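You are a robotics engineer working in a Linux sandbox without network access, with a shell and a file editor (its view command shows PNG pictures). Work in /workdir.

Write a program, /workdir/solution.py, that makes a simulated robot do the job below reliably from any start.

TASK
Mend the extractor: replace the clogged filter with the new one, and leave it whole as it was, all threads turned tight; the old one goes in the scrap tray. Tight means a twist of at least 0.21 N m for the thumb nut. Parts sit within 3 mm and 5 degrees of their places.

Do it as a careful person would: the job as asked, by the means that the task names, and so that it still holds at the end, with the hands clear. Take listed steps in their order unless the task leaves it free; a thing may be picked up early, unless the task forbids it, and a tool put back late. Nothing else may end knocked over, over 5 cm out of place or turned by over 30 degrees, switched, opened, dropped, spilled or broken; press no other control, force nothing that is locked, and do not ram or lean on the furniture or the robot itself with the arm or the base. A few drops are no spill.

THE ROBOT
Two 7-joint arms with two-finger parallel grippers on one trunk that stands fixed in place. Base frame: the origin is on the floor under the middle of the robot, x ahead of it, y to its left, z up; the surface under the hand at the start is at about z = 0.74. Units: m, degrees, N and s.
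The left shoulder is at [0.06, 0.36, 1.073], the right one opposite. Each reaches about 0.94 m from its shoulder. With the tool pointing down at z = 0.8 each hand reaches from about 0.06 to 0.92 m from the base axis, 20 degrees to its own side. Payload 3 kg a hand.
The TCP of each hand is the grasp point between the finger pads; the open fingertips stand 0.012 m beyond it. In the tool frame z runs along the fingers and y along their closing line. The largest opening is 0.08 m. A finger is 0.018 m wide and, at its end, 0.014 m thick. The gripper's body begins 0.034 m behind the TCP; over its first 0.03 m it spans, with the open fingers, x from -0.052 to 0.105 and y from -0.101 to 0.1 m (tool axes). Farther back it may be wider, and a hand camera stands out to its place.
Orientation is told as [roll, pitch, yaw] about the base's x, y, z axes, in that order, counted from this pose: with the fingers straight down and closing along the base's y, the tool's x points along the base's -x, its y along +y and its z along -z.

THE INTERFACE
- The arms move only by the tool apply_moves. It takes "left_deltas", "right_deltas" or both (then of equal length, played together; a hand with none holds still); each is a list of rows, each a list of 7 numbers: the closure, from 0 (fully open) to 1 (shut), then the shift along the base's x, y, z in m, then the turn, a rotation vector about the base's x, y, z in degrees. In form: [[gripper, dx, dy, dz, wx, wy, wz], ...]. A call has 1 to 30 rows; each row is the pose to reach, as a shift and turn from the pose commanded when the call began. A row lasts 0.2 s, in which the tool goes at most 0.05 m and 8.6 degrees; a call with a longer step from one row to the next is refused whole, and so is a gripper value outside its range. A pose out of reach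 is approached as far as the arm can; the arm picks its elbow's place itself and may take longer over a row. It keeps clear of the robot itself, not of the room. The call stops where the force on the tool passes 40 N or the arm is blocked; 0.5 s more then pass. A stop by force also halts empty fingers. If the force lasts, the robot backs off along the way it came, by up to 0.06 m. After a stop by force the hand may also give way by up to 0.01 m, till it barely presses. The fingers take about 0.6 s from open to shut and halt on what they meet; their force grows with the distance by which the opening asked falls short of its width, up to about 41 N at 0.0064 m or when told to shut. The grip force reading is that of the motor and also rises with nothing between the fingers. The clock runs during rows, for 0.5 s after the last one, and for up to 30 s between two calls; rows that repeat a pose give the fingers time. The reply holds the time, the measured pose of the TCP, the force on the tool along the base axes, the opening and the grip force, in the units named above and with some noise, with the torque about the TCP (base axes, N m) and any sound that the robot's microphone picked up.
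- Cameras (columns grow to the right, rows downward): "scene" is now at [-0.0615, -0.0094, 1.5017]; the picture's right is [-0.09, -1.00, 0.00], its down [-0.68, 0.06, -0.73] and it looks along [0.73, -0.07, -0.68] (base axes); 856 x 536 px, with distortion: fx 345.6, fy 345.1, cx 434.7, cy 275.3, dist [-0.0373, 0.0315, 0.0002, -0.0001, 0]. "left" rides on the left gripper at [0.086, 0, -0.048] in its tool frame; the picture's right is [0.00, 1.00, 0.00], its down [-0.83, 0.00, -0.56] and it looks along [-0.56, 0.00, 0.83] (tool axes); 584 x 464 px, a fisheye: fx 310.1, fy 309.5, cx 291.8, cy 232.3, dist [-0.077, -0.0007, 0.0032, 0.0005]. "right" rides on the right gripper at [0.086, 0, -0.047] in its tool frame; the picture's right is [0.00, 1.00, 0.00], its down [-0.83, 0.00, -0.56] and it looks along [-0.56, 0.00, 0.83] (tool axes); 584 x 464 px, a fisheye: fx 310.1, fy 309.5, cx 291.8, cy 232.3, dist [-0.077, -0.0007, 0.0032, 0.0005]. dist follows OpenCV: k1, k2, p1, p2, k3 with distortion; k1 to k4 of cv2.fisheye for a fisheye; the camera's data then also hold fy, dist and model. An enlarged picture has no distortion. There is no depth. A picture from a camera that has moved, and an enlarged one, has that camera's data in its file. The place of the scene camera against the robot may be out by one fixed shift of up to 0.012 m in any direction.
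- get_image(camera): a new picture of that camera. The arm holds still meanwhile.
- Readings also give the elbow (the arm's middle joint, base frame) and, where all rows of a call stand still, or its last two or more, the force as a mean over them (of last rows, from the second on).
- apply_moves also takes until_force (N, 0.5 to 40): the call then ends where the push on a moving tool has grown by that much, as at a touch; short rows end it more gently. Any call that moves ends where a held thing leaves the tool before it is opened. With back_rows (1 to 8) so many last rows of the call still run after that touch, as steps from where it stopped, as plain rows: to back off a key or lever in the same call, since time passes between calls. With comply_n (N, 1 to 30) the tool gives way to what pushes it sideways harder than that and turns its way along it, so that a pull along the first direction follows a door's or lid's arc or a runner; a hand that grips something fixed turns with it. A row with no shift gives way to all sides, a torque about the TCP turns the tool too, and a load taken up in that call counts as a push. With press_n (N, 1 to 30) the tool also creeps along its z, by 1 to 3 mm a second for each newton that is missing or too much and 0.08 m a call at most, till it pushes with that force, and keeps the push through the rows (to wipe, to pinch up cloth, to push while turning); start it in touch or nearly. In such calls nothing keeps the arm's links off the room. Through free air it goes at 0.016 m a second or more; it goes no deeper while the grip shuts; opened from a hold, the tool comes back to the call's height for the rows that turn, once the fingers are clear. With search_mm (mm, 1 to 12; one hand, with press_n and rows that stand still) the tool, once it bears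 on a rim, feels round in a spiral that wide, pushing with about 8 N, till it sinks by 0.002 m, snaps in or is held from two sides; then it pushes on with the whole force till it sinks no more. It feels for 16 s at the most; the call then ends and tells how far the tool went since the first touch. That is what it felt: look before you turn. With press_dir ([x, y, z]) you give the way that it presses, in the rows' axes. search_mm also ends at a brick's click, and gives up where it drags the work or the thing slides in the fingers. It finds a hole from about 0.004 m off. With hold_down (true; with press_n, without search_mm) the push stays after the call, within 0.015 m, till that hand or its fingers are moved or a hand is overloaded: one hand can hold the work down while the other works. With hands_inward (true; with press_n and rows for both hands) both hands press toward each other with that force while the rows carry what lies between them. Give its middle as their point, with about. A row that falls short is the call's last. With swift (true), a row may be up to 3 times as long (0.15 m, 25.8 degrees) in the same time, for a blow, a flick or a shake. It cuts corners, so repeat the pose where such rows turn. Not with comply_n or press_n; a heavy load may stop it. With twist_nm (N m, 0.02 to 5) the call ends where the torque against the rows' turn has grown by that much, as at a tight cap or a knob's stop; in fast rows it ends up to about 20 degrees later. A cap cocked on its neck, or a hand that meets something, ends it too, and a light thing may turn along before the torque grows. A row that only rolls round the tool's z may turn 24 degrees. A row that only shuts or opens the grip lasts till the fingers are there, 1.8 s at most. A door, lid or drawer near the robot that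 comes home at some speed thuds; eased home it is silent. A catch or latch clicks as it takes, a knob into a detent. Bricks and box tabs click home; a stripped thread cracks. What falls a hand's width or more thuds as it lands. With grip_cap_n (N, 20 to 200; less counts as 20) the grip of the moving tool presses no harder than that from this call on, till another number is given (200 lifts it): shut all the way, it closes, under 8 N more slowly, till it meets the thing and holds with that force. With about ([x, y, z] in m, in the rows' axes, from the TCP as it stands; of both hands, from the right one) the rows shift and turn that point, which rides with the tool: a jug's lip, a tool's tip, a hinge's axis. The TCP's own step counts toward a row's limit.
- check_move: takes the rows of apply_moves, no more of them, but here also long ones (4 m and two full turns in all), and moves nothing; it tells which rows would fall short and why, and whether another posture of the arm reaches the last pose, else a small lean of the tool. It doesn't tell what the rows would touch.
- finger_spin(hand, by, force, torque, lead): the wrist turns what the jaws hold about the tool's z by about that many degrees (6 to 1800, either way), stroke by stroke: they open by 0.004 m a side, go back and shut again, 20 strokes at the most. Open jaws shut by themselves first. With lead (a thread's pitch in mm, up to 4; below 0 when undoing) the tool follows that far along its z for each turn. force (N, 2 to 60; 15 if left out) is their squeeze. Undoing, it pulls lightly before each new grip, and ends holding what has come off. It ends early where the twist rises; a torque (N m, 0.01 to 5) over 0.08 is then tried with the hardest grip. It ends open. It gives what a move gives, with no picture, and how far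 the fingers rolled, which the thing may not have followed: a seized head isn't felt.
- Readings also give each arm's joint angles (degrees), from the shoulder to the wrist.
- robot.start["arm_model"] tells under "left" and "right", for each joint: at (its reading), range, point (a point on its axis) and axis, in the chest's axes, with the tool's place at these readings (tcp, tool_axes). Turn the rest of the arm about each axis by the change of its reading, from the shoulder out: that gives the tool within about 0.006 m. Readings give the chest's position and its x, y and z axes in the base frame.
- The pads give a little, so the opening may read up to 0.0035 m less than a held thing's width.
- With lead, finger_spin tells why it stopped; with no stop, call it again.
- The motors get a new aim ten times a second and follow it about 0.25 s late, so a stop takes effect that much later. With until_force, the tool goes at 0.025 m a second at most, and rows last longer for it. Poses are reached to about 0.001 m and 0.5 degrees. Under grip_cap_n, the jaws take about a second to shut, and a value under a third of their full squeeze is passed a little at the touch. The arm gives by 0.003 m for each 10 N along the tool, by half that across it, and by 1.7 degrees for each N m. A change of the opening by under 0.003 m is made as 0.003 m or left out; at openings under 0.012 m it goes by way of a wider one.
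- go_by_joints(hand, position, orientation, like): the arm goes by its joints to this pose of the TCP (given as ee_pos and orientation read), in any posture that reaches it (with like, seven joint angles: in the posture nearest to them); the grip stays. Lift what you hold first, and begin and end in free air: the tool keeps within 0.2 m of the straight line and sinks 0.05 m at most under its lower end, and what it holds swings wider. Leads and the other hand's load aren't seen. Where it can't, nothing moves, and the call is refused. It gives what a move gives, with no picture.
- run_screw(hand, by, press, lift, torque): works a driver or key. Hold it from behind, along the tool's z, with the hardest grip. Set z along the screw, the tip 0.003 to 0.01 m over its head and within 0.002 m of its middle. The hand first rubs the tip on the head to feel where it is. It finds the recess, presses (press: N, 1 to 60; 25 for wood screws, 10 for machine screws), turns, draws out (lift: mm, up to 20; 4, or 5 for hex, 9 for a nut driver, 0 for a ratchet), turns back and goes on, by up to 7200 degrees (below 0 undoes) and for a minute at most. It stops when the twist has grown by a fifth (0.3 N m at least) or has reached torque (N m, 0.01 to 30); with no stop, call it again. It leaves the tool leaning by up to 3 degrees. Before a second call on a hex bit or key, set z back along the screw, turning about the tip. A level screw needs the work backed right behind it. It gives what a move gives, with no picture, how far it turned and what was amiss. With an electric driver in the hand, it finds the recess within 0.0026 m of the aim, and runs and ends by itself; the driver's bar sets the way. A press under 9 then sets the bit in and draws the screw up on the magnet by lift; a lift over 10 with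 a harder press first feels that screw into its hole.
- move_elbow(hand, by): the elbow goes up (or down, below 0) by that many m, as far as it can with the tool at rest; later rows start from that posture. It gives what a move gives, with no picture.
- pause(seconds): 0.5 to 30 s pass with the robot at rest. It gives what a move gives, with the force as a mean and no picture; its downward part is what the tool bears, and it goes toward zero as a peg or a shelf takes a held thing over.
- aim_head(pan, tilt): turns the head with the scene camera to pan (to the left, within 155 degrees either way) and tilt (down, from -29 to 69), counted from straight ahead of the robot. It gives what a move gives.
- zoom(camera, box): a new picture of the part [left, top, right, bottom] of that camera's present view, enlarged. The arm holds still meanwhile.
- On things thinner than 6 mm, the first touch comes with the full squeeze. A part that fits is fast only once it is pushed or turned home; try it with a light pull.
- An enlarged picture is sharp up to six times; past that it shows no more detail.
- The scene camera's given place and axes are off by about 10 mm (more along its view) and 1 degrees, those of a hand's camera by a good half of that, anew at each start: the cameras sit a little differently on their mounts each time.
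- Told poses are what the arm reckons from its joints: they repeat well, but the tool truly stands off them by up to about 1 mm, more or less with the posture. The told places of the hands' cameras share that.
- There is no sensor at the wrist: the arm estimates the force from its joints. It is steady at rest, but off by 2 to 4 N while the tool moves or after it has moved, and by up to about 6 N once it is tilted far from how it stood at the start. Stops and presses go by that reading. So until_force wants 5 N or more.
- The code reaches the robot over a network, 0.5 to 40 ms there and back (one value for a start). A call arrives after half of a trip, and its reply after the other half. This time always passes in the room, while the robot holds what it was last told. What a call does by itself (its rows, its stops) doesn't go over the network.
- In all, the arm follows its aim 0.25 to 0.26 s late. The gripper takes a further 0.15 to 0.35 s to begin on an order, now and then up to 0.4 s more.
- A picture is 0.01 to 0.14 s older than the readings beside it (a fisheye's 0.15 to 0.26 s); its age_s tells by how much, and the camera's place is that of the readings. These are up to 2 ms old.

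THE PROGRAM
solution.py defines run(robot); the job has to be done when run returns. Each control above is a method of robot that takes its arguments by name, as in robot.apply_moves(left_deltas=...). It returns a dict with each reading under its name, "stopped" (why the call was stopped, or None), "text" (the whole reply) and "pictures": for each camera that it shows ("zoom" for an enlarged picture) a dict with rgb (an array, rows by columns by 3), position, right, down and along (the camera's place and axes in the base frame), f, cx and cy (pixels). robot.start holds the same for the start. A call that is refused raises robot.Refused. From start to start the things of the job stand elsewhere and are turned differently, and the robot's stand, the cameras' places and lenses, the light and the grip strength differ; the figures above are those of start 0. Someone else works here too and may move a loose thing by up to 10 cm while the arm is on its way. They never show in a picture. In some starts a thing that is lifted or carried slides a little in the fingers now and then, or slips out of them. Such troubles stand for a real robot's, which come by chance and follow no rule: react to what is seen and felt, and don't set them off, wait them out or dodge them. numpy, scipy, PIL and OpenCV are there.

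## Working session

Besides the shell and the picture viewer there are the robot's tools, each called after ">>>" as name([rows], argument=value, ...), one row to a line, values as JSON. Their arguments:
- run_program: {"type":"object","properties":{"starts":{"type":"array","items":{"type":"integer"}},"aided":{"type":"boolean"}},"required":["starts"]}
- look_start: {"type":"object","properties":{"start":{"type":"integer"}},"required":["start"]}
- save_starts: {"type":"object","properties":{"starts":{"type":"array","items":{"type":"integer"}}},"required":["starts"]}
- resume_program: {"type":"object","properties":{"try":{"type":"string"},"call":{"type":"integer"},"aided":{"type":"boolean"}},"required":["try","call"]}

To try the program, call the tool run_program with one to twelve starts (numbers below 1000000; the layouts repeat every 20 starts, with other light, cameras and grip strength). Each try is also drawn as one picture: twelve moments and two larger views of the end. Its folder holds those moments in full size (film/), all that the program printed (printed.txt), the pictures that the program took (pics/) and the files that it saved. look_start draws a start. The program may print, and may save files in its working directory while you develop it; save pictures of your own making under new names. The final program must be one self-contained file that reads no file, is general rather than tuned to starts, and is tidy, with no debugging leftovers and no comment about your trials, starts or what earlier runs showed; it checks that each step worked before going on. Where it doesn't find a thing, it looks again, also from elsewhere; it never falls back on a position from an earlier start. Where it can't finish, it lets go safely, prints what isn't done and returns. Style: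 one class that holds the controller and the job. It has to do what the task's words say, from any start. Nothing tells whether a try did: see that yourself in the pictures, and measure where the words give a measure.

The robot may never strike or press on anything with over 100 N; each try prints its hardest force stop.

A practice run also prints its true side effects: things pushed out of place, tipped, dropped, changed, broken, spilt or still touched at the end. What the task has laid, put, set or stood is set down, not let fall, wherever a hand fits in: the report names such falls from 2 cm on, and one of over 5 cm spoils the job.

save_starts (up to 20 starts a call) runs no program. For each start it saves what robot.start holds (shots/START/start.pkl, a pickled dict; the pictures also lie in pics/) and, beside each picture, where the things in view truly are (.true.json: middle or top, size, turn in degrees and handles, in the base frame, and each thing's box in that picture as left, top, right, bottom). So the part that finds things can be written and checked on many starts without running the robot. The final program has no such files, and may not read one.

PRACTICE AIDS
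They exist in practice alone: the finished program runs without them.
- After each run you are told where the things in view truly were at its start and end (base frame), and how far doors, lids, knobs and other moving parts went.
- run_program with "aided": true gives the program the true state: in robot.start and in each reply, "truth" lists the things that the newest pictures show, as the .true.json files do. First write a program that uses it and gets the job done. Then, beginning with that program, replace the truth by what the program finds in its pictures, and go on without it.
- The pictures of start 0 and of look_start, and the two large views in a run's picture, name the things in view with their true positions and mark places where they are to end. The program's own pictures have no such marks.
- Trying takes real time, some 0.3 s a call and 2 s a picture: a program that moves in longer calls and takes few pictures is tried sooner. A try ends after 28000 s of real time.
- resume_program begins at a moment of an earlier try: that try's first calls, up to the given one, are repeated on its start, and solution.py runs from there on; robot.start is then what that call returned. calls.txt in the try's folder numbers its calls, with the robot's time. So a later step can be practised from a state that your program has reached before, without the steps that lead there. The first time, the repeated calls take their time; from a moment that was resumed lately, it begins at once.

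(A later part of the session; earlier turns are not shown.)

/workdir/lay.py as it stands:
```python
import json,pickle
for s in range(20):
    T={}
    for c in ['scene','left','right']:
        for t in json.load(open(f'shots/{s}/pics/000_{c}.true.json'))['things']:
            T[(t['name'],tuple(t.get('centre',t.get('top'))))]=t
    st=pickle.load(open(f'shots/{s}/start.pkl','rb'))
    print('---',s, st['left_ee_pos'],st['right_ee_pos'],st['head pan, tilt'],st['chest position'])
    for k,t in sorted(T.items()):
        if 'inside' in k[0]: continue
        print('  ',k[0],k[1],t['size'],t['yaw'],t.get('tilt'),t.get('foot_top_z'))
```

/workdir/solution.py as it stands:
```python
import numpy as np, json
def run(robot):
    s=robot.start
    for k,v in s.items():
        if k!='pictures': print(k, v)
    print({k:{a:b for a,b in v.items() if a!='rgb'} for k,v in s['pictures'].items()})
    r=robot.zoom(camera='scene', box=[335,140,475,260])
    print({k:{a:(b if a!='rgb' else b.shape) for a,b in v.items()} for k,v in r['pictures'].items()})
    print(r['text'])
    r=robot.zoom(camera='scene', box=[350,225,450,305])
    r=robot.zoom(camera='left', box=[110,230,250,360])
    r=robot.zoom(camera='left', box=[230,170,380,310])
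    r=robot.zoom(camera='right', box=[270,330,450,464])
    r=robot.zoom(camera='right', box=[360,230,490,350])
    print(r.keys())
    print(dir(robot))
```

```bash
cd /workdir; sed -i "s/t\['size'\],t\['yaw'\]/t.get('size'),t.get('yaw')/" lay.py; python3 lay.py | tail -n +28 | cut -c1-130; grep -L size shots/3/pics/*.true.json; cat shots/3/pics/000_scene.true.json | head -c 2500
```

```text
   yellow t-shirt (0.799, 0.567, 0.772) None None None None
--- 3 [0.4419, 0.286, 1.0606] [0.6206, -0.2047, 1.0806] [0.6, 46.7] [0.0001, 0.0, 1.0731]
   clogged filter (0.639, 0.093, 0.818) [0.056, 0.056, 0.06] -95.0 0 [0.788, 0.848]
   filter cover (0.639, 0.093, 0.86) [0.136, 0.058, 0.023] -95.0 0 [0.848, 0.871]
   fume extractor (0.639, 0.093, 0.802) [0.152, 0.108, 0.124] -95.0 0 [0.74, 0.864]
   new filter (0.619, 0.333, 0.775) [0.056, 0.056, 0.06] 31.0 0 [0.745, 0.805]
   scrap tray (0.636, -0.172, 0.755) [0.14, 0.12, 0.03] -84.0 0 [0.74, 0.77]
   spares tray (0.641, 0.312, 0.744) [0.16, 0.19, 0.009] -82.0 0 [0.74, 0.749]
   thumb nut (0.635, 0.038, 0.861) [0.028, 0.028, 0.015] -95.0 0 [0.853, 0.868]
   thumb nut (0.643, 0.148, 0.861) [0.028, 0.028, 0.015] -95.0 0 [0.853, 0.868]
--- 4 [0.6042, 0.2705, 1.0713] [0.4713, -0.211, 1.0641] [-5.5, 46.4] [-0.0, -0.0001, 1.073]
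   clogged filter (0.607, -0.007, 0.818) [0.056, 0.056, 0.06] -39.0 0 [0.788, 0.848]
   filter cover (0.607, -0.007, 0.86) [0.136, 0.058, 0.023] -39.0 0 [0.848, 0.871]
   fume extractor (0.607, -0.007, 0.802) [0.152, 0.108, 0.124] -39.0 0 [0.74, 0.864]
   new filter (0.674, 0.2, 0.775) [0.056, 0.056, 0.06] 41.0 0 [0.745, 0.805]
   scrap tray (0.738, -0.221, 0.755) [0.14, 0.12, 0.03] -91.0 0 [0.74, 0.77]
   spares tray (0.689, 0.216, 0.744) [0.16, 0.19, 0.009] -72.0 0 [0.74, 0.749]
   thumb nut (0.564, 0.027, 0.861) [0.028, 0.028, 0.015] -39.0 0 [0.853, 0.868]
   thumb nut (0.65, -0.042, 0.861) [0.028, 0.028, 0.015] -39.0 0 [0.853, 0.868]
--- 5 [0.5089, 0.1964, 1.1059] [0.5803, -0.2511, 1.0773] [4.5, 44.7] [-0.0001, 0.0001, 1.0729]
   clogged filter (0.666, 0.002, 0.818) [0.056, 0.056, 0.06] -114.0 0 [0.788, 0.848]
   filter cover (0.666, 0.002, 0.86) [0.136, 0.058, 0.023] -114.0 0 [0.848, 0.871]
   fume extractor (0.666, 0.002, 0.802) [0.152, 0.108, 0.124] -114.0 0 [0.74, 0.864]
   new filter (0.665, 0.204, 0.775) [0.056, 0.056, 0.06] 157.0 0 [0.745, 0.805]
   scrap tray (0.728, -0.211, 0.755) [0.14, 0.12, 0.03] -90.0 0 [0.74, 0.77]
   spares tray (0.696, 0.249, 0.744) [0.16, 0.19, 0.009] -80.0 0 [0.74, 0.749]
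   thumb nut (0.643, -0.048, 0.861) [0.028, 0.028, 0.015] -114.0 0 [0.853, 0.868]
   thumb nut (0.689, 0.052, 0.861) [0.028, 0.028, 0.015] -114.0 0 [0.853, 0.868]
--- 6 [0.5333, 0.1456, 1.0602] [0.4788, -0.2868, 1.0733] [-9.7, 43.5] [-0.0001, -0.0001, 1.0728]
   clogged filter (0.672, -0.105, 0.818) [0.056, 0.056, 0.06] -157.0 0 [0.788, 0.848]
   filter cover (0.672, -0.105, 0.86) [0.136, 0.058, 0.023] -157.0 0 [0.848, 0.871]
   fume extractor (0.672, -0.105, 0.802) [0.152, 0.108, 0.124] -157.0 0 [0.74, 0.864]
   new filter (0.739, 0.102, 0.775) [0.056, 0.056, 0.06] -139.0 0 [0.745, 0.805]
   scrap tray (0.777, -0.351, 0.755) [0.14, 0.12, 0.03] -116.0 0 [0.74, 0.77]
   spares tray (0.77, 0.128, 0.744) [0.16, 0.19, 0.009] -82.0 0 [0.74, 0.749]
   thumb nut (0.622, -0.127, 0.861) [0.028, 0.028, 0.015] -157.0 0 [0.853, 0.868]
   thumb nut (0.723, -0.083, 0.861) [0.028, 0.028, 0.015] -157.0 0 [0.853, 0.868]
--- 7 [0.4998, 0.269, 1.0949] [0.6099, -0.141, 1.05] [0.4, 47.6] [0.0, 0.0, 1.0731]
   clogged filter (0.562, 0.086, 0.818) [0.056, 0.056, 0.06] -111.0 0 [0.788, 0.848]
   filter cover (0.562, 0.086, 0.86) [0.136, 0.058, 0.023] -111.0 0 [0.848, 0.871]
   fume extractor (0.562, 0.086, 0.802) [0.152, 0.108, 0.124] -111.0 0 [0.74, 0.864]
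   fume extractor leaflet (0.902, 0.073, 0.873) [0.42, 0.193, 0.265] -73.0 0 [0.74, 1.005]
   new filter (0.554, 0.249, 0.775) [0.056, 0.056, 0.06] -34.0 0 [0.745, 0.805]
   scrap tray (0.648, -0.195, 0.755) [0.14, 0.12, 0.03] -96.0 0 [0.74, 0.77]
   spares tray (0.59, 0.285, 0.744) [0.16, 0.19, 0.009] -90.0 0 [0.74, 0.749]
   thumb nut (0.543, 0.035, 0.861) [0.028, 0.028, 0.015] -111.0 0 [0.853, 0.868]
   thumb nut (0.582, 0.138, 0.861) [0.028, 0.028, 0.015] -111.0 0 [0.853, 0.868]
--- 8 [0.576, 0.1966, 1.1308] [0.5199, -0.2126, 1.0906] [-7.6, 45.5] [-0.0002, 0.0001, 1.0732]
   clogged filter (0.652, 0.023, 0.818) [0.056, 0.056, 0.06] -85.0 0 [0.788, 0.848]
   filter cover (0.652, 0.023, 0.86) [0.136, 0.058, 0.023] -85.0 0 [0.848, 0.871]
   fume extractor (0.652, 0.023, 0.802) [0.152, 0.108, 0.124] -85.0 0 [0.74, 0.864]
   new filter (0.603, 0.168, 0.775) [0.056, 0.056, 0.06] -83.0 0 [0.745, 0.805]
   scrap tray (0.576, -0.278, 0.755) [0.14, 0.12, 0.03] -111.0 0 [0.74, 0.77]
   spares tray (0.603, 0.218, 0.744) [0.16, 0.19, 0.009] -78.0 0 [0.74, 0.749]
   thumb nut (0.647, 0.077, 0.861) [0.028, 0.028, 0.015] -85.0 0 [0.853, 0.868]
   thumb nut (0.657, -0.032, 0.861) [0.028, 0.028, 0.015] -85.0 0 [0.853, 0.868]
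--- 9 [0.4061, 0.0586, 1.0782] [0.5974, -0.3263, 1.0399] [-7.9, 45.7] [-0.0001, 0.0001, 1.0729]
   clogged filter (0.588, -0.118, 0.818) [0.056, 0.056, 0.06] -93.0 0 [0.788, 0.848]
   filter cover (0.588, -0.118, 0.86) [0.136, 0.058, 0.023] -93.0 0 [0.848, 0.871]
   fume extractor (0.588, -0.118, 0.802) [0.152, 0.108, 0.124] -93.0 0 [0.74, 0.864]
   new filter (0.659, 0.173, 0.775) [0.056, 0.056, 0.06] -60.0 0 [0.745, 0.805]
   scrap tray (0.701, -0.315, 0.755) [0.14, 0.12, 0.03] -69.0 0 [0.74, 0.77]
   spares tray (0.681, 0.13, 0.744) [0.16, 0.19, 0.009] -66.0 0 [0.74, 0.749]
   thumb nut (0.586, -0.173, 0.861) [0.028, 0.028, 0.015] -93.0 0 [0.853, 0.868]
   thumb nut (0.591, -0.063, 0.861) [0.028, 0.028, 0.015] -93.0 0 [0.853, 0.868]
--- 10 [0.4566, 0.3314, 1.0472] [0.642, -0.1279, 1.0725] [7.3, 49.9] [0.0001, 0.0002, 1.0729]
   clogged filter (0.509, 0.089, 0.818) [0.056, 0.056, 0.06] -59.0 0 [0.788, 0.848]
   filter cover (0.509, 0.089, 0.86) [0.136, 0.058, 0.023] -59.0 0 [0.848, 0.871]
   fume extractor (0.509, 0.089, 0.802) [0.152, 0.108, 0.124] -59.0 0 [0.74, 0.864]
   fume extractor leaflet (0.926, 0.047, 0.873) [0.42, 0.193, 0.265] -87.0 0 [0.74, 1.005]
   new filter (0.563, 0.28, 0.775) [0.056, 0.056, 0.06] -79.0 0 [0.745, 0.805]
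   scrap tray (0.632, -0.187, 0.755) [0.14, 0.12, 0.03] -95.0 0 [0.74, 0.77]
   spares tray (0.619, 0.305, 0.744) [0.16, 0.19, 0.009] -96.0 0 [0.74, 0.749]
   thumb nut (0.481, 0.136, 0.861) [0.028, 0.028, 0.015] -59.0 0 [0.853, 0.868]
   thumb nut (0.537, 0.042, 0.861) [0.028, 0.028, 0.015] -59.0 0 [0.853, 0.868]
--- 11 [0.5532, 0.3486, 1.0351] [0.406, -0.0619, 1.0878] [8.6, 41.1] [0.0001, -0.0, 1.073]
   clogged filter (0.785, 0.125, 0.818) [0.056, 0.056, 0.06] -88.0 0 [0.788, 0.848]
   filter cover (0.785, 0.125, 0.86) [0.136, 0.058, 0.023] -88.0 0 [0.848, 0.871]
   fume extractor (0.785, 0.125, 0.802) [0.152, 0.108, 0.124] -88.0 0 [0.74, 0.864]
   new filter (0.643, 0.334, 0.775) [0.056, 0.056, 0.06] 13.0 0 [0.745, 0.805]
   spares tray (0.652, 0.356, 0.744) [0.16, 0.19, 0.009] -84.0 0 [0.74, 0.749]
   thumb nut (0.783, 0.18, 0.861) [0.028, 0.028, 0.015] -88.0 0 [0.853, 0.868]
   thumb nut (0.786, 0.071, 0.861) [0.028, 0.028, 0.015] -88.0 0 [0.853, 0.868]
--- 12 [0.5238, 0.2891, 1.0815] [0.5314, -0.2023, 1.074] [-1.9, 50.6] [0.0001, -0.0, 1.0729]
   clogged filter (0.496, 0.027, 0.818) [0.056, 0.056, 0.06] -36.0 0 [0.788, 0.848]
   filter cover (0.496, 0.027, 0.86) [0.136, 0.058, 0.023] -36.0 0 [0.848, 0.871]
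   fume extractor (0.496, 0.027, 0.802) [0.152, 0.108, 0.124] -36.0 0 [0.74, 0.864]
   new filter (0.602, 0.27, 0.775) [0.056, 0.056, 0.06] 96.0 0 [0.745, 0.805]
   scrap tray (0.626, -0.237, 0.755) [0.14, 0.12, 0.03] -111.0 0 [0.74, 0.77]
   spares tray (0.646, 0.259, 0.744) [0.16, 0.19, 0.009] -77.0 0 [0.74, 0.749]
   thumb nut (0.452, 0.059, 0.861) [0.028, 0.028, 0.015] -36.0 0 [0.853, 0.868]
   thumb nut (0.541, -0.005, 0.861) [0.028, 0.028, 0.015] -36.0 0 [0.853, 0.868]
   yellow t-shirt (0.749, 0.517, 0.772) None None None None
--- 13 [0.4871, 0.2188, 1.1058] [0.4832, -0.1809, 1.0602] [-2.3, 50.2] [0.0001, -0.0001, 1.0729]
   clogged filter (0.451, 0.011, 0.818) [0.056, 0.056, 0.06] -28.0 0 [0.788, 0.848]
   filter cover (0.451, 0.011, 0.86) [0.136, 0.058, 0.023] -28.0 0 [0.848, 0.871]
   fume extractor (0.451, 0.011, 0.802) [0.152, 0.108, 0.124] -28.0 0 [0.74, 0.864]
   new filter (0.515, 0.312, 0.775) [0.056, 0.056, 0.06] -91.0 0 [0.745, 0.805]
   scrap tray (0.596, -0.181, 0.755) [0.14, 0.12, 0.03] -117.0 0 [0.74, 0.77]
   spares tray (0.55, 0.27, 0.744) [0.16, 0.19, 0.009] -119.0 0 [0.74, 0.749]
   thumb nut (0.403, 0.037, 0.861) [0.028, 0.028, 0.015] -28.0 0 [0.853, 0.868]
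   thumb nut (0.5, -0.014, 0.861) [0.028, 0.028, 0.015] -28.0 0 [0.853, 0.868]
--- 14 [0.5038, 0.2671, 1.0787] [0.6018, -0.1689, 1.03] [-0.3, 43.4] [0.0, -0.0, 1.0728]
   clogged filter (0.699, 0.099, 0.818) [0.056, 0.056, 0.06] -77.0 0 [0.788, 0.848]
   filter cover (0.699, 0.099, 0.86) [0.136, 0.058, 0.023] -77.0 0 [0.848, 0.871]
   fume extractor (0.699, 0.099, 0.802) [0.152, 0.108, 0.124] -77.0 0 [0.74, 0.864]
   fume extractor leaflet (0.905, 0.063, 0.873) [0.42, 0.193, 0.265] -90.0 0 [0.74, 1.005]
   new filter (0.63, 0.307, 0.775) [0.056, 0.056, 0.06] 159.0 0 [0.745, 0.805]
   scrap tray (0.652, -0.179, 0.755) [0.14, 0.12, 0.03] -87.0 0 [0.74, 0.77]
   spares tray (0.648, 0.309, 0.744) [0.16, 0.19, 0.009] -92.0 0 [0.74, 0.749]
   thumb nut (0.686, 0.153, 0.861) [0.028, 0.028, 0.015] -77.0 0 [0.853, 0.868]
   thumb nut (0.711, 0.045, 0.861) [0.028, 0.028, 0.015] -77.0 0 [0.853, 0.868]
--- 15 [0.5599, 0.2947, 1.0801] [0.5254, -0.1562, 1.0889] [5.6, 48.5] [-0.0002, 0.0, 1.0729]
   clogged filter (0.542, 0.058, 0.818) [0.056, 0.056, 0.06] -138.0 0 [0.788, 0.848]
   filter cover (0.542, 0.058, 0.86) [0.136, 0.058, 0.023] -138.0 0 [0.848, 0.871]
   fume extractor (0.542, 0.058, 0.802) [0.152, 0.108, 0.124] -138.0 0 [0.74, 0.864]
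   new filter (0.599, 0.264, 0.775) [0.056, 0.056, 0.06] -83.0 0 [0.745, 0.805]
   scrap tray (0.635, -0.176, 0.755) [0.14, 0.12, 0.03] -102.0 0 [0.74, 0.77]
   spares tray (0.554, 0.258, 0.744) [0.16, 0.19, 0.009] -83.0 0 [0.74, 0.749]
   thumb nut (0.501, 0.021, 0.861) [0.028, 0.028, 0.015] -138.0 0 [0.853, 0.868]
   thumb nut (0.583, 0.095, 0.861) [0.028, 0.028, 0.015] -138.0 0 [0.853, 0.868]
--- 16 [0.5151, 0.2629, 1.1213] [0.6195, -0.2829, 1.0569] [7.2, 45.7] [-0.0002, -0.0001, 1.073]
   clogged filter (0.675, 0.029, 0.818) [0.056, 0.056, 0.06] -57.0 0 [0.788, 0.848]
   filter cover (0.675, 0.029, 0.86) [0.136, 0.058, 0.023] -57.0 0 [0.848, 0.871]
   fume extractor (0.675, 0.029, 0.802) [0.152, 0.108, 0.124] -57.0 0 [0.74, 0.864]
   new filter (0.616, 0.343, 0.775) [0.056, 0.056, 0.06] -91.0 0 [0.745, 0.805]
   scrap tray (0.635, -0.19, 0.755) [0.14, 0.12, 0.03] -86.0 0 [0.74, 0.77]
   spares tray (0.652, 0.309, 0.744) [0.16, 0.19, 0.009] -102.0 0 [0.74, 0.749]
   thumb nut (0.645, 0.075, 0.861) [0.028, 0.028, 0.015] -57.0 0 [0.853, 0.868]
   thumb nut (0.705, -0.017, 0.861) [0.028, 0.028, 0.015] -57.0 0 [0.853, 0.868]
--- 17 [0.5572, 0.2753, 1.042] [0.5502, -0.1928, 1.0467] [-0.9, 50.8] [0.0, -0.0002, 1.073]
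   clogged filter (0.51, 0.078, 0.818) [0.056, 0.056, 0.06] -36.0 0 [0.788, 0.848]
   filter cover (0.51, 0.078, 0.86) [0.136, 0.058, 0.023] -36.0 0 [0.848, 0.871]
   fume extractor (0.51, 0.078, 0.802) [0.152, 0.108, 0.124] -36.0 0 [0.74, 0.864]
   fume extractor leaflet (0.887, 0.057, 0.873) [0.42, 0.193, 0.265] -102.0 0 [0.74, 1.005]
   new filter (0.602, 0.291, 0.775) [0.056, 0.056, 0.06] -65.0 0 [0.745, 0.805]
   scrap tray (0.576, -0.17, 0.755) [0.14, 0.12, 0.03] -78.0 0 [0.74, 0.77]
   spares tray (0.603, 0.34, 0.744) [0.16, 0.19, 0.009] -88.0 0 [0.74, 0.749]
   thumb nut (0.465, 0.11, 0.861) [0.028, 0.028, 0.015] -36.0 0 [0.853, 0.868]
   thumb nut (0.554, 0.045, 0.861) [0.028, 0.028, 0.015] -36.0 0 [0.853, 0.868]
   yellow t-shirt (0.699, 0.567, 0.772) None None None None
--- 18 [0.5645, 0.18, 1.1184] [0.5262, -0.2806, 1.0344] [-7.7, 43.4] [0.0003, 0.0001, 1.0731]
   clogged filter (0.743, -0.003, 0.818) [0.056, 0.056, 0.06] -83.0 0 [0.788, 0.848]
   filter cover (0.743, -0.003, 0.86) [0.136, 0.058, 0.023] -83.0 0 [0.848, 0.871]
   fume extractor (0.743, -0.003, 0.802) [0.152, 0.108, 0.124] -83.0 0 [0.74, 0.864]
   new filter (0.643, 0.185, 0.775) [0.056, 0.056, 0.06] -89.0 0 [0.745, 0.805]
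   scrap tray (0.704, -0.299, 0.755) [0.14, 0.12, 0.03] -99.0 0 [0.74, 0.77]
   spares tray (0.598, 0.184, 0.744) [0.16, 0.19, 0.009] -89.0 0 [0.74, 0.749]
   thumb nut (0.737, 0.052, 0.861) [0.028, 0.028, 0.015] -83.0 0 [0.853, 0.868]
   thumb nut (0.75, -0.057, 0.861) [0.028, 0.028, 0.015] -83.0 0 [0.853, 0.868]
--- 19 [0.5919, 0.3247, 1.1305] [0.6674, -0.1926, 1.0501] [8.5, 42.2] [0.0, -0.0002, 1.0728]
   clogged filter (0.757, 0.076, 0.818) [0.056, 0.056, 0.06] -96.0 0 [0.788, 0.848]
   filter cover (0.757, 0.076, 0.86) [0.136, 0.058, 0.023] -96.0 0 [0.848, 0.871]
   fume extractor (0.757, 0.076, 0.802) [0.152, 0.108, 0.124] -96.0 0 [0.74, 0.864]
   new filter (0.713, 0.356, 0.775) [0.056, 0.056, 0.06] -157.0 0 [0.745, 0.805]
   scrap tray (0.726, -0.169, 0.755) [0.14, 0.12, 0.03] -105.0 0 [0.74, 0.77]
   spares tray (0.72, 0.309, 0.744) [0.16, 0.19, 0.009] -97.0 0 [0.74, 0.749]
   thumb nut (0.751, 0.021, 0.861) [0.028, 0.028, 0.015] -96.0 0 [0.853, 0.868]
   thumb nut (0.763, 0.13, 0.861) [0.028, 0.028, 0.015] -96.0 0 [0.853, 0.868]
{"time_s": 0.0, "things": [{"name": "fume extractor", "centre": [0.639, 0.093, 0.802], "size": [0.152, 0.108, 0.124], "yaw": -95.0, "tilt": 0, "foot_top_z": [0.74, 0.864], "box": [362, 253, 421, 289]}, {"name": "new filter", "centre": [0.619, 0.333, 0.775], "size": [0.056, 0.056, 0.06], "yaw": 31.0, "tilt": 0, "foot_top_z": [0.745, 0.805], "box": [295, 257, 319, 285]}, {"name": "filter cover", "centre": [0.639, 0.093, 0.86], "size": [0.136, 0.058, 0.023], "yaw": -95.0, "tilt": 0, "foot_top_z": [0.848, 0.871], "box": [364, 239, 417, 257]}, {"name": "thumb nut", "centre": [0.643, 0.148, 0.861], "size": [0.028, 0.028, 0.015], "yaw": -95.0, "tilt": 0, "foot_top_z": [0.853, 0.868], "box": [365, 238, 376, 247]}, {"name": "thumb nut", "centre":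 [0.635, 0.038, 0.861], "size": [0.028, 0.028, 0.015], "yaw": -95.0, "tilt": 0, "foot_top_z": [0.853, 0.868], "box": [406, 240, 416, 250]}, {"name": "clogged filter", "centre": [0.639, 0.093, 0.818], "size": [0.056, 0.056, 0.06], "yaw": -95.0, "tilt": 0, "foot_top_z": [0.788, 0.848], "box": [382, 255, 402, 270]}, {"name": "scrap tray inside", "top": [0.636, -0.172, 0.744], "size": [0.13, 0.11], "yaw": -84.0}, {"name": "scrap tray", "centre": [0.636, -0.172, 0.755], "size": [0.14, 0.12, 0.03], "yaw": -84.0, "tilt": 0, "foot_top_z": [0.74, 0.77], "box": [458, 255, 514, 294]}, {"name": "spares tray", "centre": [0.641, 0.312, 0.744], "size": [0.16, 0.19, 0.009], "yaw": -82.0, "tilt": 0, "foot_top_z": [0.74, 0.749], "box": [286, 249, 348, 302]}]}
```

```bash
cd /workdir; cat > mont.py <<'E'
import cv2,numpy as np,sys
def mont(files,out,cols,scale=1,crop=None):
    ims=[]
    for f in files:
        im=cv2.imread(f) if isinstance(f,str) else f
        if crop: im=im[crop[1]:crop[3],crop[0]:crop[2]]
        ims.append(cv2.resize(im,None,fx=scale,fy=scale,interpolation=cv2.INTER_AREA if scale<1 else cv2.INTER_CUBIC))
    h=max(i.shape[0] for i in ims);w=max(i.shape[1] for i in ims)
    rows=(len(ims)+cols-1)//cols
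    M=np.zeros((rows*h,cols*w,3),np.uint8)
    for k,i in enumerate(ims):
        M[k//cols*h:k//cols*h+i.shape[0],k%cols*w:k%cols*w+i.shape[1]]=i
    cv2.imwrite(out,M)
if __name__=='__main__':
    mont(sys.argv[4:],sys.argv[1],int(sys.argv[2]),float(sys.argv[3]))
E
python3 -c "
from mont import *
import pickle
ims=[pickle.load(open(f'shots/{s}/start.pkl','rb'))['pictures']['scene']['rgb'][:,:,::-1].copy() for s in range(20)]
mont(ims,'pics/m0.png',4,1,(200,120,660,400))"
```

```text
(no output)
```

View /workdir/pics/m0.png

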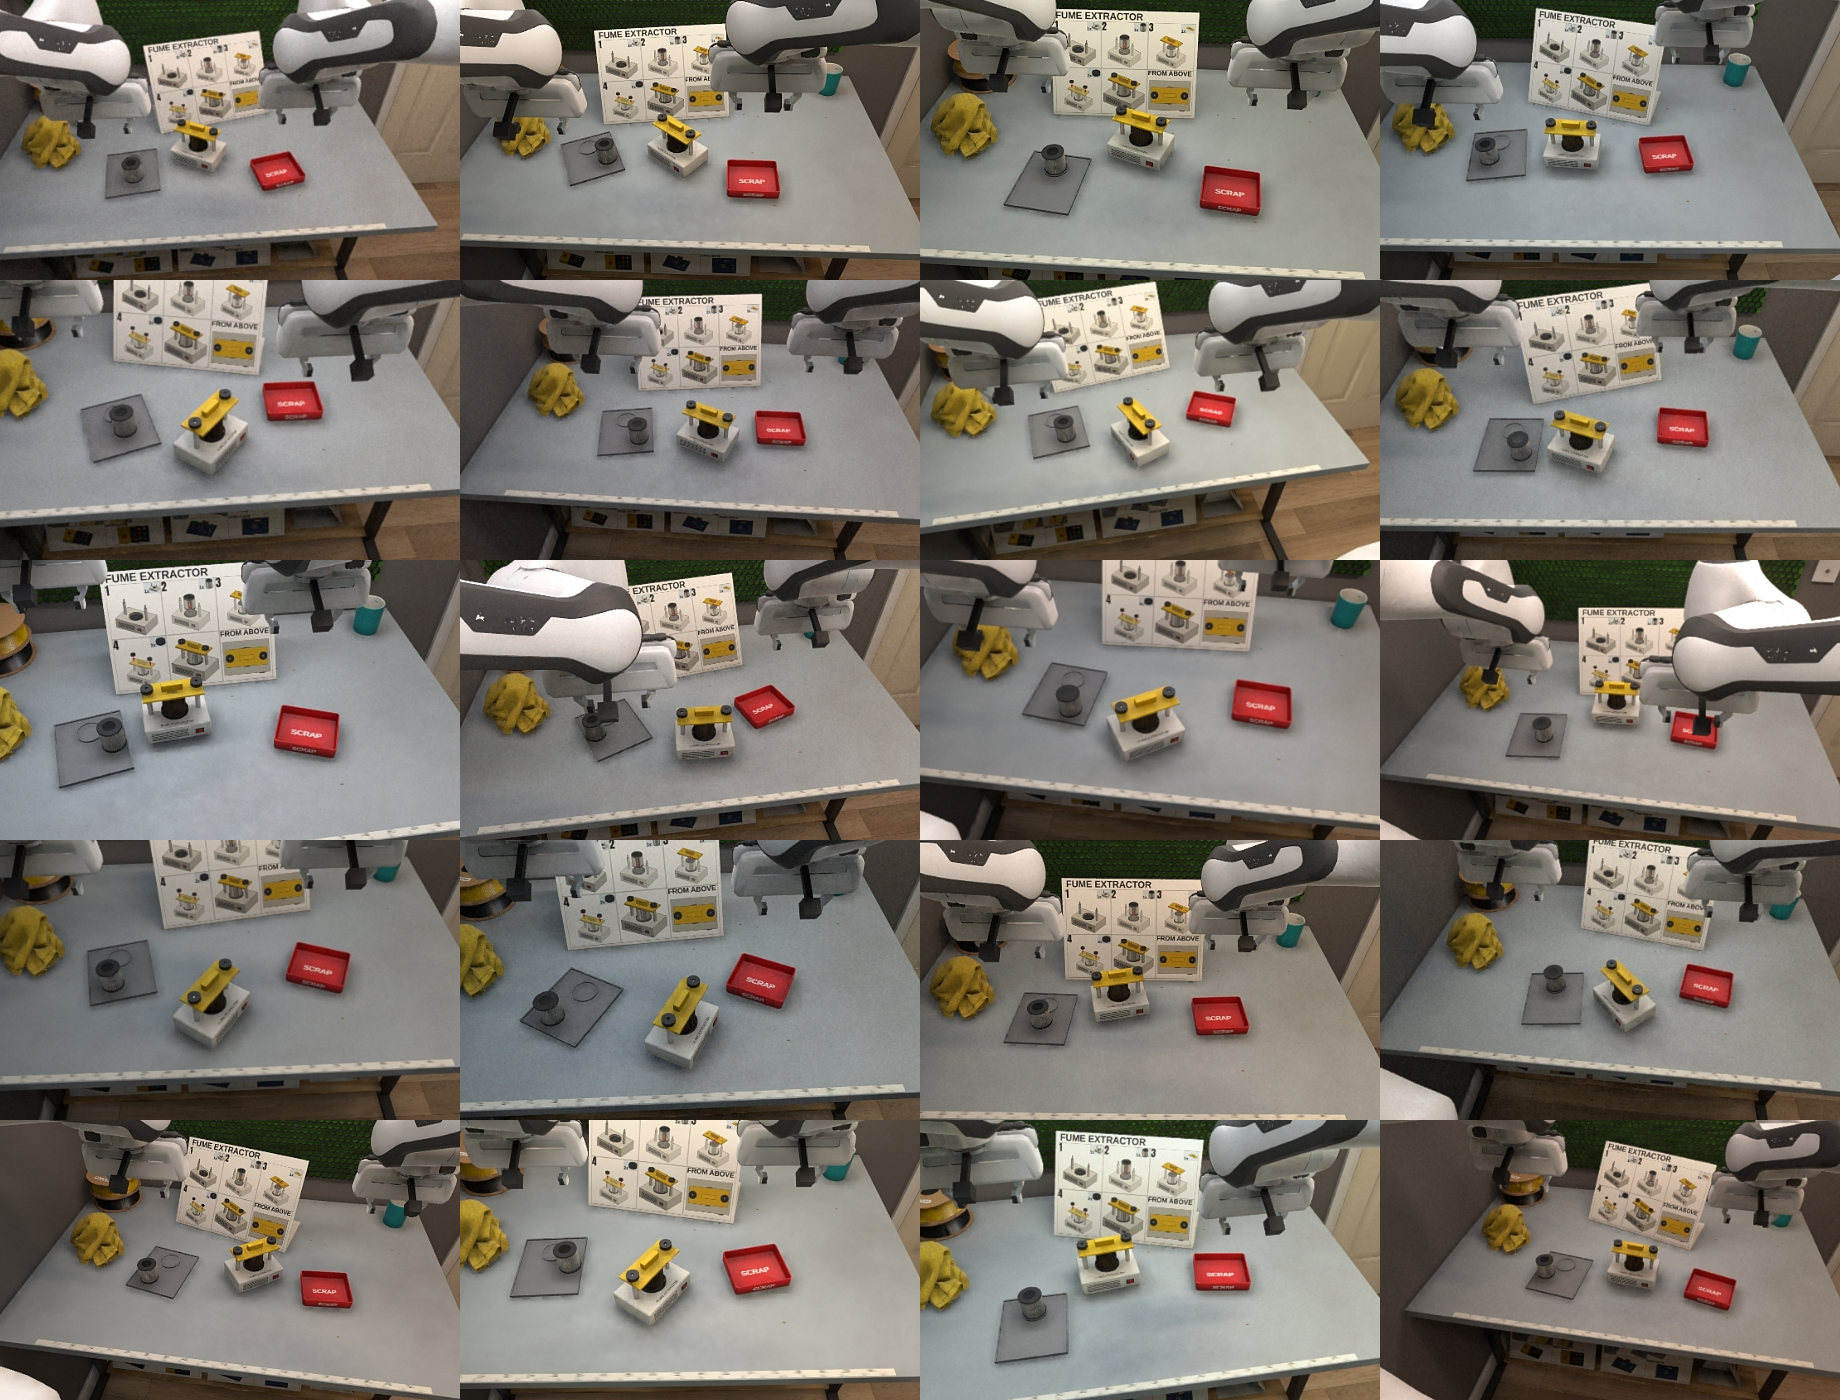

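```bash
cd /workdir; mkdir -p dev; cat > dev/xlib.py <<'E'
import numpy as np, cv2, json, time, pickle
from scipy.spatial.transform import Rotation as Rot
R0=np.diag([-1.,1,-1])
def down(yaw): return Rot.from_euler('z',yaw,degrees=True).as_matrix()@R0
class X:
    def __init__(s,robot):
        s.r=robot; s.st=dict(robot.start); s.g={h:(0. if robot.start[h+'_grip_force']<3 else 1.) for h in ('left','right')}; s.truth={}
        for h in s.g:
            if s.g[h]==0: s.g[h]=float(np.clip(1-robot.start[h+'_gripper_width']/0.08,0,1))
        s.upd(robot.start)
    def upd(s,r):
        s.st.update(r)
        for t in r.get('truth',[]) or []:
            s.truth.setdefault(t['name'],None); s.truth[t['name']]=t
        return r
    def pos(s,h): return np.array(s.st[h+'_ee_pos'])
    def rot(s,h): return Rot.from_euler('xyz',s.st[h+'_orientation'],degrees=True).as_matrix()@R0
    def show(s,h,tag,r=None):
        r=r or s.st
        extra=[l for l in r['text'].split('\n') if not l.startswith(('t:','left_','right_','chest','head'))]
        print(tag,'t',r.get('t'),r.get(h+'_ee_pos'),r.get(h+'_orientation'),'F',r.get(h+'_wrist_force'),'M',r.get(h+'_moment'),'w',r.get(h+'_gripper_width'),r.get(h+'_grip_force'),r.get('stopped'),extra)
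    def rows(s,h,rows,**k):
        return s.upd(s.r.apply_moves(**{h+'_deltas':[list(map(float,x)) for x in rows]},**k))
    def move(s,h,p=None,R=None,step=0.03,turn=8,hold=0,**k):
        p0,Ra=s.pos(h),s.rot(h)
        d=np.zeros(3) if p is None else np.array(p)-p0
        w=np.zeros(3) if R is None else Rot.from_matrix(R@Ra.T).as_rotvec(degrees=True)
        n=int(max(1,np.ceil(np.linalg.norm(d)/step),np.ceil(np.linalg.norm(w)/turn)))
        n=min(n,30-hold)
        rows=[[s.g[h],*(d*i/n),*(w*i/n)] for i in range(1,n+1)]
        return s.rows(h,rows+rows[-1:]*hold,**k)
    def grip(s,h,width,**k):
        s.g[h]=1-width/0.08
        return s.rows(h,[[s.g[h],0,0,0,0,0,0]]*2,**k)
    def img(s,c): return s.upd(s.r.get_image(camera=c))
    def px(s,h,P):
        c=s.r.start['pictures'].get(h) if 'pictures' in s.r.start else None
        q=s.rot(h).T@(np.array(P)-s.pos(h))-np.array([0.086,0,-0.048])
        v=np.array([[0,1,0],[-0.8274,0,-0.5616],[-0.5616,0,0.8274]])@q
        th=np.arctan2(np.hypot(v[0],v[1]),v[2]); td=th*(1-0.077*th**2)
        return np.array([292,232])+310*td*v[:2]/np.hypot(v[0],v[1]), np.linalg.norm(v)
    def zoom(s,h,P,rad):
        u,d=s.px(h,P); a=max(310*rad/d,20)
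        box=[int(max(0,u[0]-a)),int(max(0,u[1]-a)),int(min(584,u[0]+a)),int(min(464,u[1]+a))]
        return s.upd(s.r.zoom(camera=h,box=box))
    def tr(s,r,names=('thumb nut','filter cover','fume extractor')):
        print('   truth',[(t['name'],t.get('centre'),t.get('yaw'),t.get('tilt')) for t in r.get('truth',[]) if t['name'] in names])
E
cat > dev/e1.py <<'E'
def run(robot):
    x=X(robot); h='left'
    e=x.truth['fume extractor']; c=np.array(e['centre']); yaw=e['yaw']
    u=np.array([np.cos(np.radians(yaw)),np.sin(np.radians(yaw)),0])
    n=c-0.055*u; n[2]=0.868
    x.move(h,n+[0,0,0.12],down(yaw)); x.show(h,'above'); print(x.st['pictures'].keys() if 'pictures' in x.st else None)
    x.img(h)
    x.move(h,n+[0,0,0.04],down(yaw)); x.show(h,'above')
    x.grip(h,0.044); x.show(h,'grip')
    x.img(h); x.zoom(h,n,0.025)
    x.move(h,n,down(yaw),step=0.01); x.show(h,'at')
    x.move(h,n,down(yaw),step=0.01); x.show(h,'at')
    x.img(h); x.zoom(h,n,0.035)
    x.grip(h,0); x.show(h,'grip'); x.tr(x.zoom(h,n,0.035))
    for by in (90,-90,-180,-360):
        if by>0: continue
        r=x.upd(robot.finger_spin(hand=h,by=by,force=40,lead=-1.0)); x.show(h,'spin',r); print(r['left_joint angles'])
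        x.tr(x.zoom(h,n,0.035))
    r=x.upd(robot.finger_spin(hand=h,by=-1800,force=20,lead=-1.0)); x.show(h,'spin',r)
    x.tr(x.zoom(h,n,0.035))
    print(r['text'])
E
cat dev/xlib.py dev/e1.py > solution.py
```

```text
(no output)
```

>>> run_program(starts=[3], aided=true)

```text
start 3: the program ran to its end; ended at 173 s after 20 calls; force stops 0; side effects: none; picture: runs/003_start3/film.png
truly, at the start (base frame, m): fume extractor middle [0.639, 0.093, 0.802], turned -95.0 degrees; new filter middle [0.619, 0.333, 0.775], turned 31.0 degrees; filter cover middle [0.639, 0.093, 0.86], turned -95.0 degrees; thumb nut middle [0.643, 0.148, 0.861], turned -95.0 degrees; thumb nut middle [0.635, 0.038, 0.861], turned -95.0 degrees; clogged filter middle [0.639, 0.093, 0.818], turned -95.0 degrees; scrap tray inside top [0.636, -0.172, 0.744], turned -84.0 degrees; scrap tray middle [0.636, -0.172, 0.755], turned -84.0 degrees; spares tray middle [0.641, 0.312, 0.744], turned -82.0 degrees
truly, at the end (base frame, m): fume extractor middle [0.649, 0.11, 0.802], turned -88.0 degrees; new filter middle [0.619, 0.333, 0.775], turned 31.0 degrees; filter cover middle [0.648, 0.11, 0.86], turned -87.0 degrees; thumb nut middle [0.647, 0.165, 0.863], turned 137.0 degrees; thumb nut middle [0.651, 0.055, 0.861], turned -86.0 degrees; clogged filter middle [0.65, 0.11, 0.818], turned -89.0 degrees; scrap tray inside top [0.636, -0.172, 0.744], turned -84.0 degrees; spares tray middle [0.641, 0.312, 0.744], turned -82.0 degrees; fume extractor leaflet middle [0.92, 0.038, 0.873], turned -106.0 degrees; scrap tray middle [0.636, -0.172, 0.755], turned -84.0 degrees
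t', [0.643, 0.148, 0.861], -95.0, 0), ('thumb nut', [0.635, 0.038, 0.861], -95.0, 0)]
spin t 16.6 [0.6437, 0.1517, 0.8687] [-0.2, -0.3, -4.3] F [1.0, 6.2, -0.4] M [-0.15, 0.19, 0.05] w 0.0414 0.0 None ['fingers rolled: -90.0', 'strokes: 2']
[23.2, 27.7, -3.8, 112.1, 2.8, 39.9, 13.5]
   truth [('fume extractor', [0.639, 0.093, 0.802], -95.0, 0), ('filter cover', [0.639, 0.093, 0.86], -95.0, 0), ('thumb nut', [0.644, 0.148, 0.861], -5.0, 0), ('thumb nut', [0.635, 0.038, 0.861], -95.0, 0)]
spin t 40.1 [0.6447, 0.1519, 0.8738] [-0.3, -0.3, 78.8] F [2.4, -0.3, -0.8] M [-0.04, 0.17, 0.07] w 0.0426 0.1 None ['fingers rolled: -180.0', 'strokes: 3']
[43.1, 29.8, -24.6, 111.3, 17.5, 42.3, 87.1]
   truth [('fume extractor', [0.64, 0.094, 0.802], -95.0, 0), ('filter cover', [0.639, 0.094, 0.86], -94.0, 0), ('thumb nut', [0.644, 0.149, 0.862], 177.0, 0), ('thumb nut', [0.635, 0.039, 0.861], -94.0, 0)]
spin t 105.8 [0.6438, 0.1593, 0.8779] [0.0, -0.3, 79.6] F [1.2, -0.5, -0.1] M [-0.05, 0.1, 0.02] w 0.042 0.0 None ['fingers rolled: -360.0', 'strokes: 6']
[38.0, 28.0, -19.9, 112.1, 13.4, 42.2, 89.9]
   truth [('fume extractor', [0.647, 0.108, 0.802], -88.0, 0), ('filter cover', [0.646, 0.108, 0.86], -87.0, 0), ('thumb nut', [0.645, 0.163, 0.863], -175.0, 0), ('thumb nut', [0.649, 0.053, 0.861], -86.0, 0)]
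spin t 173.3 [0.6469, 0.1657, 0.8804] [0.5, -0.9, 122.6] F [1.0, -0.6, 0.1] M [0.0, 0.2, 0.0] w 0.0414 0.0 None ['fingers rolled: -330.0', 'strokes: 6']
   truth [('fume extractor', [0.649, 0.11, 0.802], -88.0, 0), ('filter cover', [0.648, 0.11, 0.86], -87.0, 0), ('thumb nut', [0.647, 0.165, 0.863], 137.0, 0), ('thumb nut', [0.651, 0.055, 0.861], -86.0, 0)]
t: 173.3
left_ee_pos: [0.6469, 0.1657, 0.8804]
left_orientation: [0.5, -0.9, 122.6]
left_wrist_force: [1.0, -0.6, 0.1]
left_mean force: [0.96, -0.79, 0.11]
left_moment: [0.0, 0.2, 0.0]
left_gripper_width: 0.0414
left_grip_force: 0.0
left_joint angles: [61.6, 37.4, -47.1, 109.5, 35.4, 49.9, 118.7]
left_elbow: [0.226, 0.181, 1.2899]
right_ee_pos: [0.6206, -0.2048, 1.0806]
right_orientation: [0.0, 0.0, 0.1]
right_wrist_force: [-1.0, -1.1, 0.2]
right_mean force: [-1.03, -1.09, 0.28]
right_moment: [0.14, -0.34, 0.37]
right_gripper_width: 0.08
right_grip_force: 0.1
right_joint angles: [10.3, 5.4, 5.3, 110.3, -0.6, 64.2, 15.8]
right_elbow: [0.1689, -0.332, 1.38]
chest position: [0.0001, 0.0, 1.0731]
chest axes: [[1.0, 0.0, 0.0], [0.0, 1.0, 0.0], [0.0, 0.0, 1.0]]
head pan, tilt: [0.6, 46.7]
fingers rolled: -330.0
strokes: 6
```

```bash
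cd /workdir; d=$(ls -d runs/* | tail -1); cat $d/printed.txt; ls $d/pics; cat $d/calls.txt
```

```text
above t 3.1 [0.6439, 0.1482, 0.9882] [-0.1, -0.1, -95.1] F [0.8, -0.4, -1.0] M [-0.12, 0.1, 0.17] w 0.08 0.1 None ["left joints allow a turn about the tool's z of: [140.0, -200.0]"]
dict_keys([])
above t 4.3 [0.6433, 0.1472, 0.9076] [-0.1, -0.2, -95.1] F [0.5, -0.3, 0.0] M [-0.12, 0.14, 0.12] w 0.08 0.1 None ["left joints allow a turn about the tool's z of: [170.0, -230.0]"]
grip t 5.8 [0.6438, 0.147, 0.9084] [-0.1, 0.3, -95.1] F [0.5, -0.5, -0.8] M [-0.09, 0.1, 0.07] w 0.0441 0.1 None ["left joints allow a turn about the tool's z of: [170.0, -230.0]"]
at t 7.4 [0.6438, 0.1477, 0.867] [-0.1, -0.1, -95.1] F [-0.7, 0.1, 0.6] M [-0.15, 0.03, 0.08] w 0.0441 0.0 None ["left joints allow a turn about the tool's z of: [170.0, -230.0]"]
at t 8.1 [0.6438, 0.1476, 0.8687] [0.4, -0.1, -94.6] F [0.1, -0.2, 0.3] M [-0.12, 0.15, 0.04] w 0.0441 0.2 None ["left joints allow a turn about the tool's z of: [170.0, -230.0]"]
grip t 9.5 [0.6431, 0.148, 0.8686] [0.4, -0.1, -94.6] F [-1.4, -0.1, 0.9] M [-0.02, 0.23, 0.04] w 0.0271 46.9 None ["left joints allow a turn about the tool's z of: [170.0, -230.0]"]
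   truth [('fume extractor', [0.639, 0.093, 0.802], -95.0, 0), ('filter cover', [0.639, 0.093, 0.86], -95.0, 0), ('thumb nut', [0.643, 0.148, 0.861], -95.0, 0), ('thumb nut', [0.635, 0.038, 0.861], -95.0, 0)]
spin t 16.6 [0.6437, 0.1517, 0.8687] [-0.2, -0.3, -4.3] F [1.0, 6.2, -0.4] M [-0.15, 0.19, 0.05] w 0.0414 0.0 None ['fingers rolled: -90.0', 'strokes: 2']
[23.2, 27.7, -3.8, 112.1, 2.8, 39.9, 13.5]
   truth [('fume extractor', [0.639, 0.093, 0.802], -95.0, 0), ('filter cover', [0.639, 0.093, 0.86], -95.0, 0), ('thumb nut', [0.644, 0.148, 0.861], -5.0, 0), ('thumb nut', [0.635, 0.038, 0.861], -95.0, 0)]
spin t 40.1 [0.6447, 0.1519, 0.8738] [-0.3, -0.3, 78.8] F [2.4, -0.3, -0.8] M [-0.04, 0.17, 0.07] w 0.0426 0.1 None ['fingers rolled: -180.0', 'strokes: 3']
[43.1, 29.8, -24.6, 111.3, 17.5, 42.3, 87.1]
   truth [('fume extractor', [0.64, 0.094, 0.802], -95.0, 0), ('filter cover', [0.639, 0.094, 0.86], -94.0, 0), ('thumb nut', [0.644, 0.149, 0.862], 177.0, 0), ('thumb nut', [0.635, 0.039, 0.861], -94.0, 0)]
spin t 105.8 [0.6438, 0.1593, 0.8779] [0.0, -0.3, 79.6] F [1.2, -0.5, -0.1] M [-0.05, 0.1, 0.02] w 0.042 0.0 None ['fingers rolled: -360.0', 'strokes: 6']
[38.0, 28.0, -19.9, 112.1, 13.4, 42.2, 89.9]
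   truth [('fume extractor', [0.647, 0.108, 0.802], -88.0, 0), ('filter cover', [0.646, 0.108, 0.86], -87.0, 0), ('thumb nut', [0.645, 0.163, 0.863], -175.0, 0), ('thumb nut', [0.649, 0.053, 0.861], -86.0, 0)]
spin t 173.3 [0.6469, 0.1657, 0.8804] [0.5, -0.9, 122.6] F [1.0, -0.6, 0.1] M [0.0, 0.2, 0.0] w 0.0414 0.0 None ['fingers rolled: -330.0', 'strokes: 6']
   truth [('fume extractor', [0.649, 0.11, 0.802], -88.0, 0), ('filter cover', [0.648, 0.11, 0.86], -87.0, 0), ('thumb nut', [0.647, 0.165, 0.863], 137.0, 0), ('thumb nut', [0.651, 0.055, 0.861], -86.0, 0)]
t: 173.3
left_ee_pos: [0.6469, 0.1657, 0.8804]
left_orientation: [0.5, -0.9, 122.6]
left_wrist_force: [1.0, -0.6, 0.1]
left_mean force: [0.96, -0.79, 0.11]
left_moment: [0.0, 0.2, 0.0]
left_gripper_width: 0.0414
left_grip_force: 0.0
left_joint angles: [61.6, 37.4, -47.1, 109.5, 35.4, 49.9, 118.7]
left_elbow: [0.226, 0.181, 1.2899]
right_ee_pos: [0.6206, -0.2048, 1.0806]
right_orientation: [0.0, 0.0, 0.1]
right_wrist_force: [-1.0, -1.1, 0.2]
right_mean force: [-1.03, -1.09, 0.28]
right_moment: [0.14, -0.34, 0.37]
right_gripper_width: 0.08
right_grip_force: 0.1
right_joint angles: [10.3, 5.4, 5.3, 110.3, -0.6, 64.2, 15.8]
right_elbow: [0.1689, -0.332, 1.38]
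chest position: [0.0001, 0.0, 1.0731]
chest axes: [[1.0, 0.0, 0.0], [0.0, 1.0, 0.0], [0.0, 0.0, 1.0]]
head pan, tilt: [0.6, 46.7]
fingers rolled: -330.0
strokes: 6
000_left.json
000_left.png
000_right.json
000_right.png
000_scene.json
000_scene.png
002_left.json
002_left.png
006_left.json
006_left.png
007_zoom.json
007_zoom.png
010_left.json
010_left.png
011_zoom.json
011_zoom.png
013_zoom.json
013_zoom.png
016_zoom.json
016_zoom.png
019_zoom.json
019_zoom.png
022_zoom.json
022_zoom.png
025_zoom.json
025_zoom.png
1 3.1 s apply_moves
2 3.2 s get_image
3 4.3 s apply_moves
4 5.8 s apply_moves
5 5.8 s get_image
6 5.8 s zoom
7 7.4 s apply_moves
8 8.1 s apply_moves
9 8.1 s get_image
10 8.1 s zoom
11 9.5 s apply_moves
12 9.5 s zoom
13 16.6 s finger_spin
14 16.7 s zoom
15 40.1 s finger_spin
16 40.1 s zoom
17 105.8 s finger_spin
18 105.8 s zoom
19 173.3 s finger_spin
20 173.3 s zoom
```

```bash
cd /workdir; d=runs/003_start3/pics; python3 mont.py pics/m1.png 3 0.9 $d/002_left.png $d/006_left.png $d/010_left.png $d/007_zoom.png $d/011_zoom.png $d/013_zoom.png $d/016_zoom.png $d/022_zoom.png $d/025_zoom.png; cat $d/011_zoom.json; cat $d/010_left.json
```

```text
{"position": [0.6502, 0.2337, 0.9158], "right": [0.9968, -0.0802, 0.0071], "down": [-0.0702, -0.8227, 0.5641], "along": [-0.0395, -0.5628, -0.8257], "f": 564.0, "cx": 294.2, "cy": -43.0, "age_s": 0.225}{"position": [0.6501, 0.2336, 0.9158], "right": [0.9968, -0.0802, 0.0071], "down": [-0.0702, -0.8227, 0.5641], "along": [-0.0394, -0.5628, -0.8257], "f": 310.1, "cx": 291.8, "cy": 232.3, "fy": 309.5, "dist": [-0.077, -0.0007, 0.0032, 0.0005], "model": "fisheye", "age_s": 0.239}
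```

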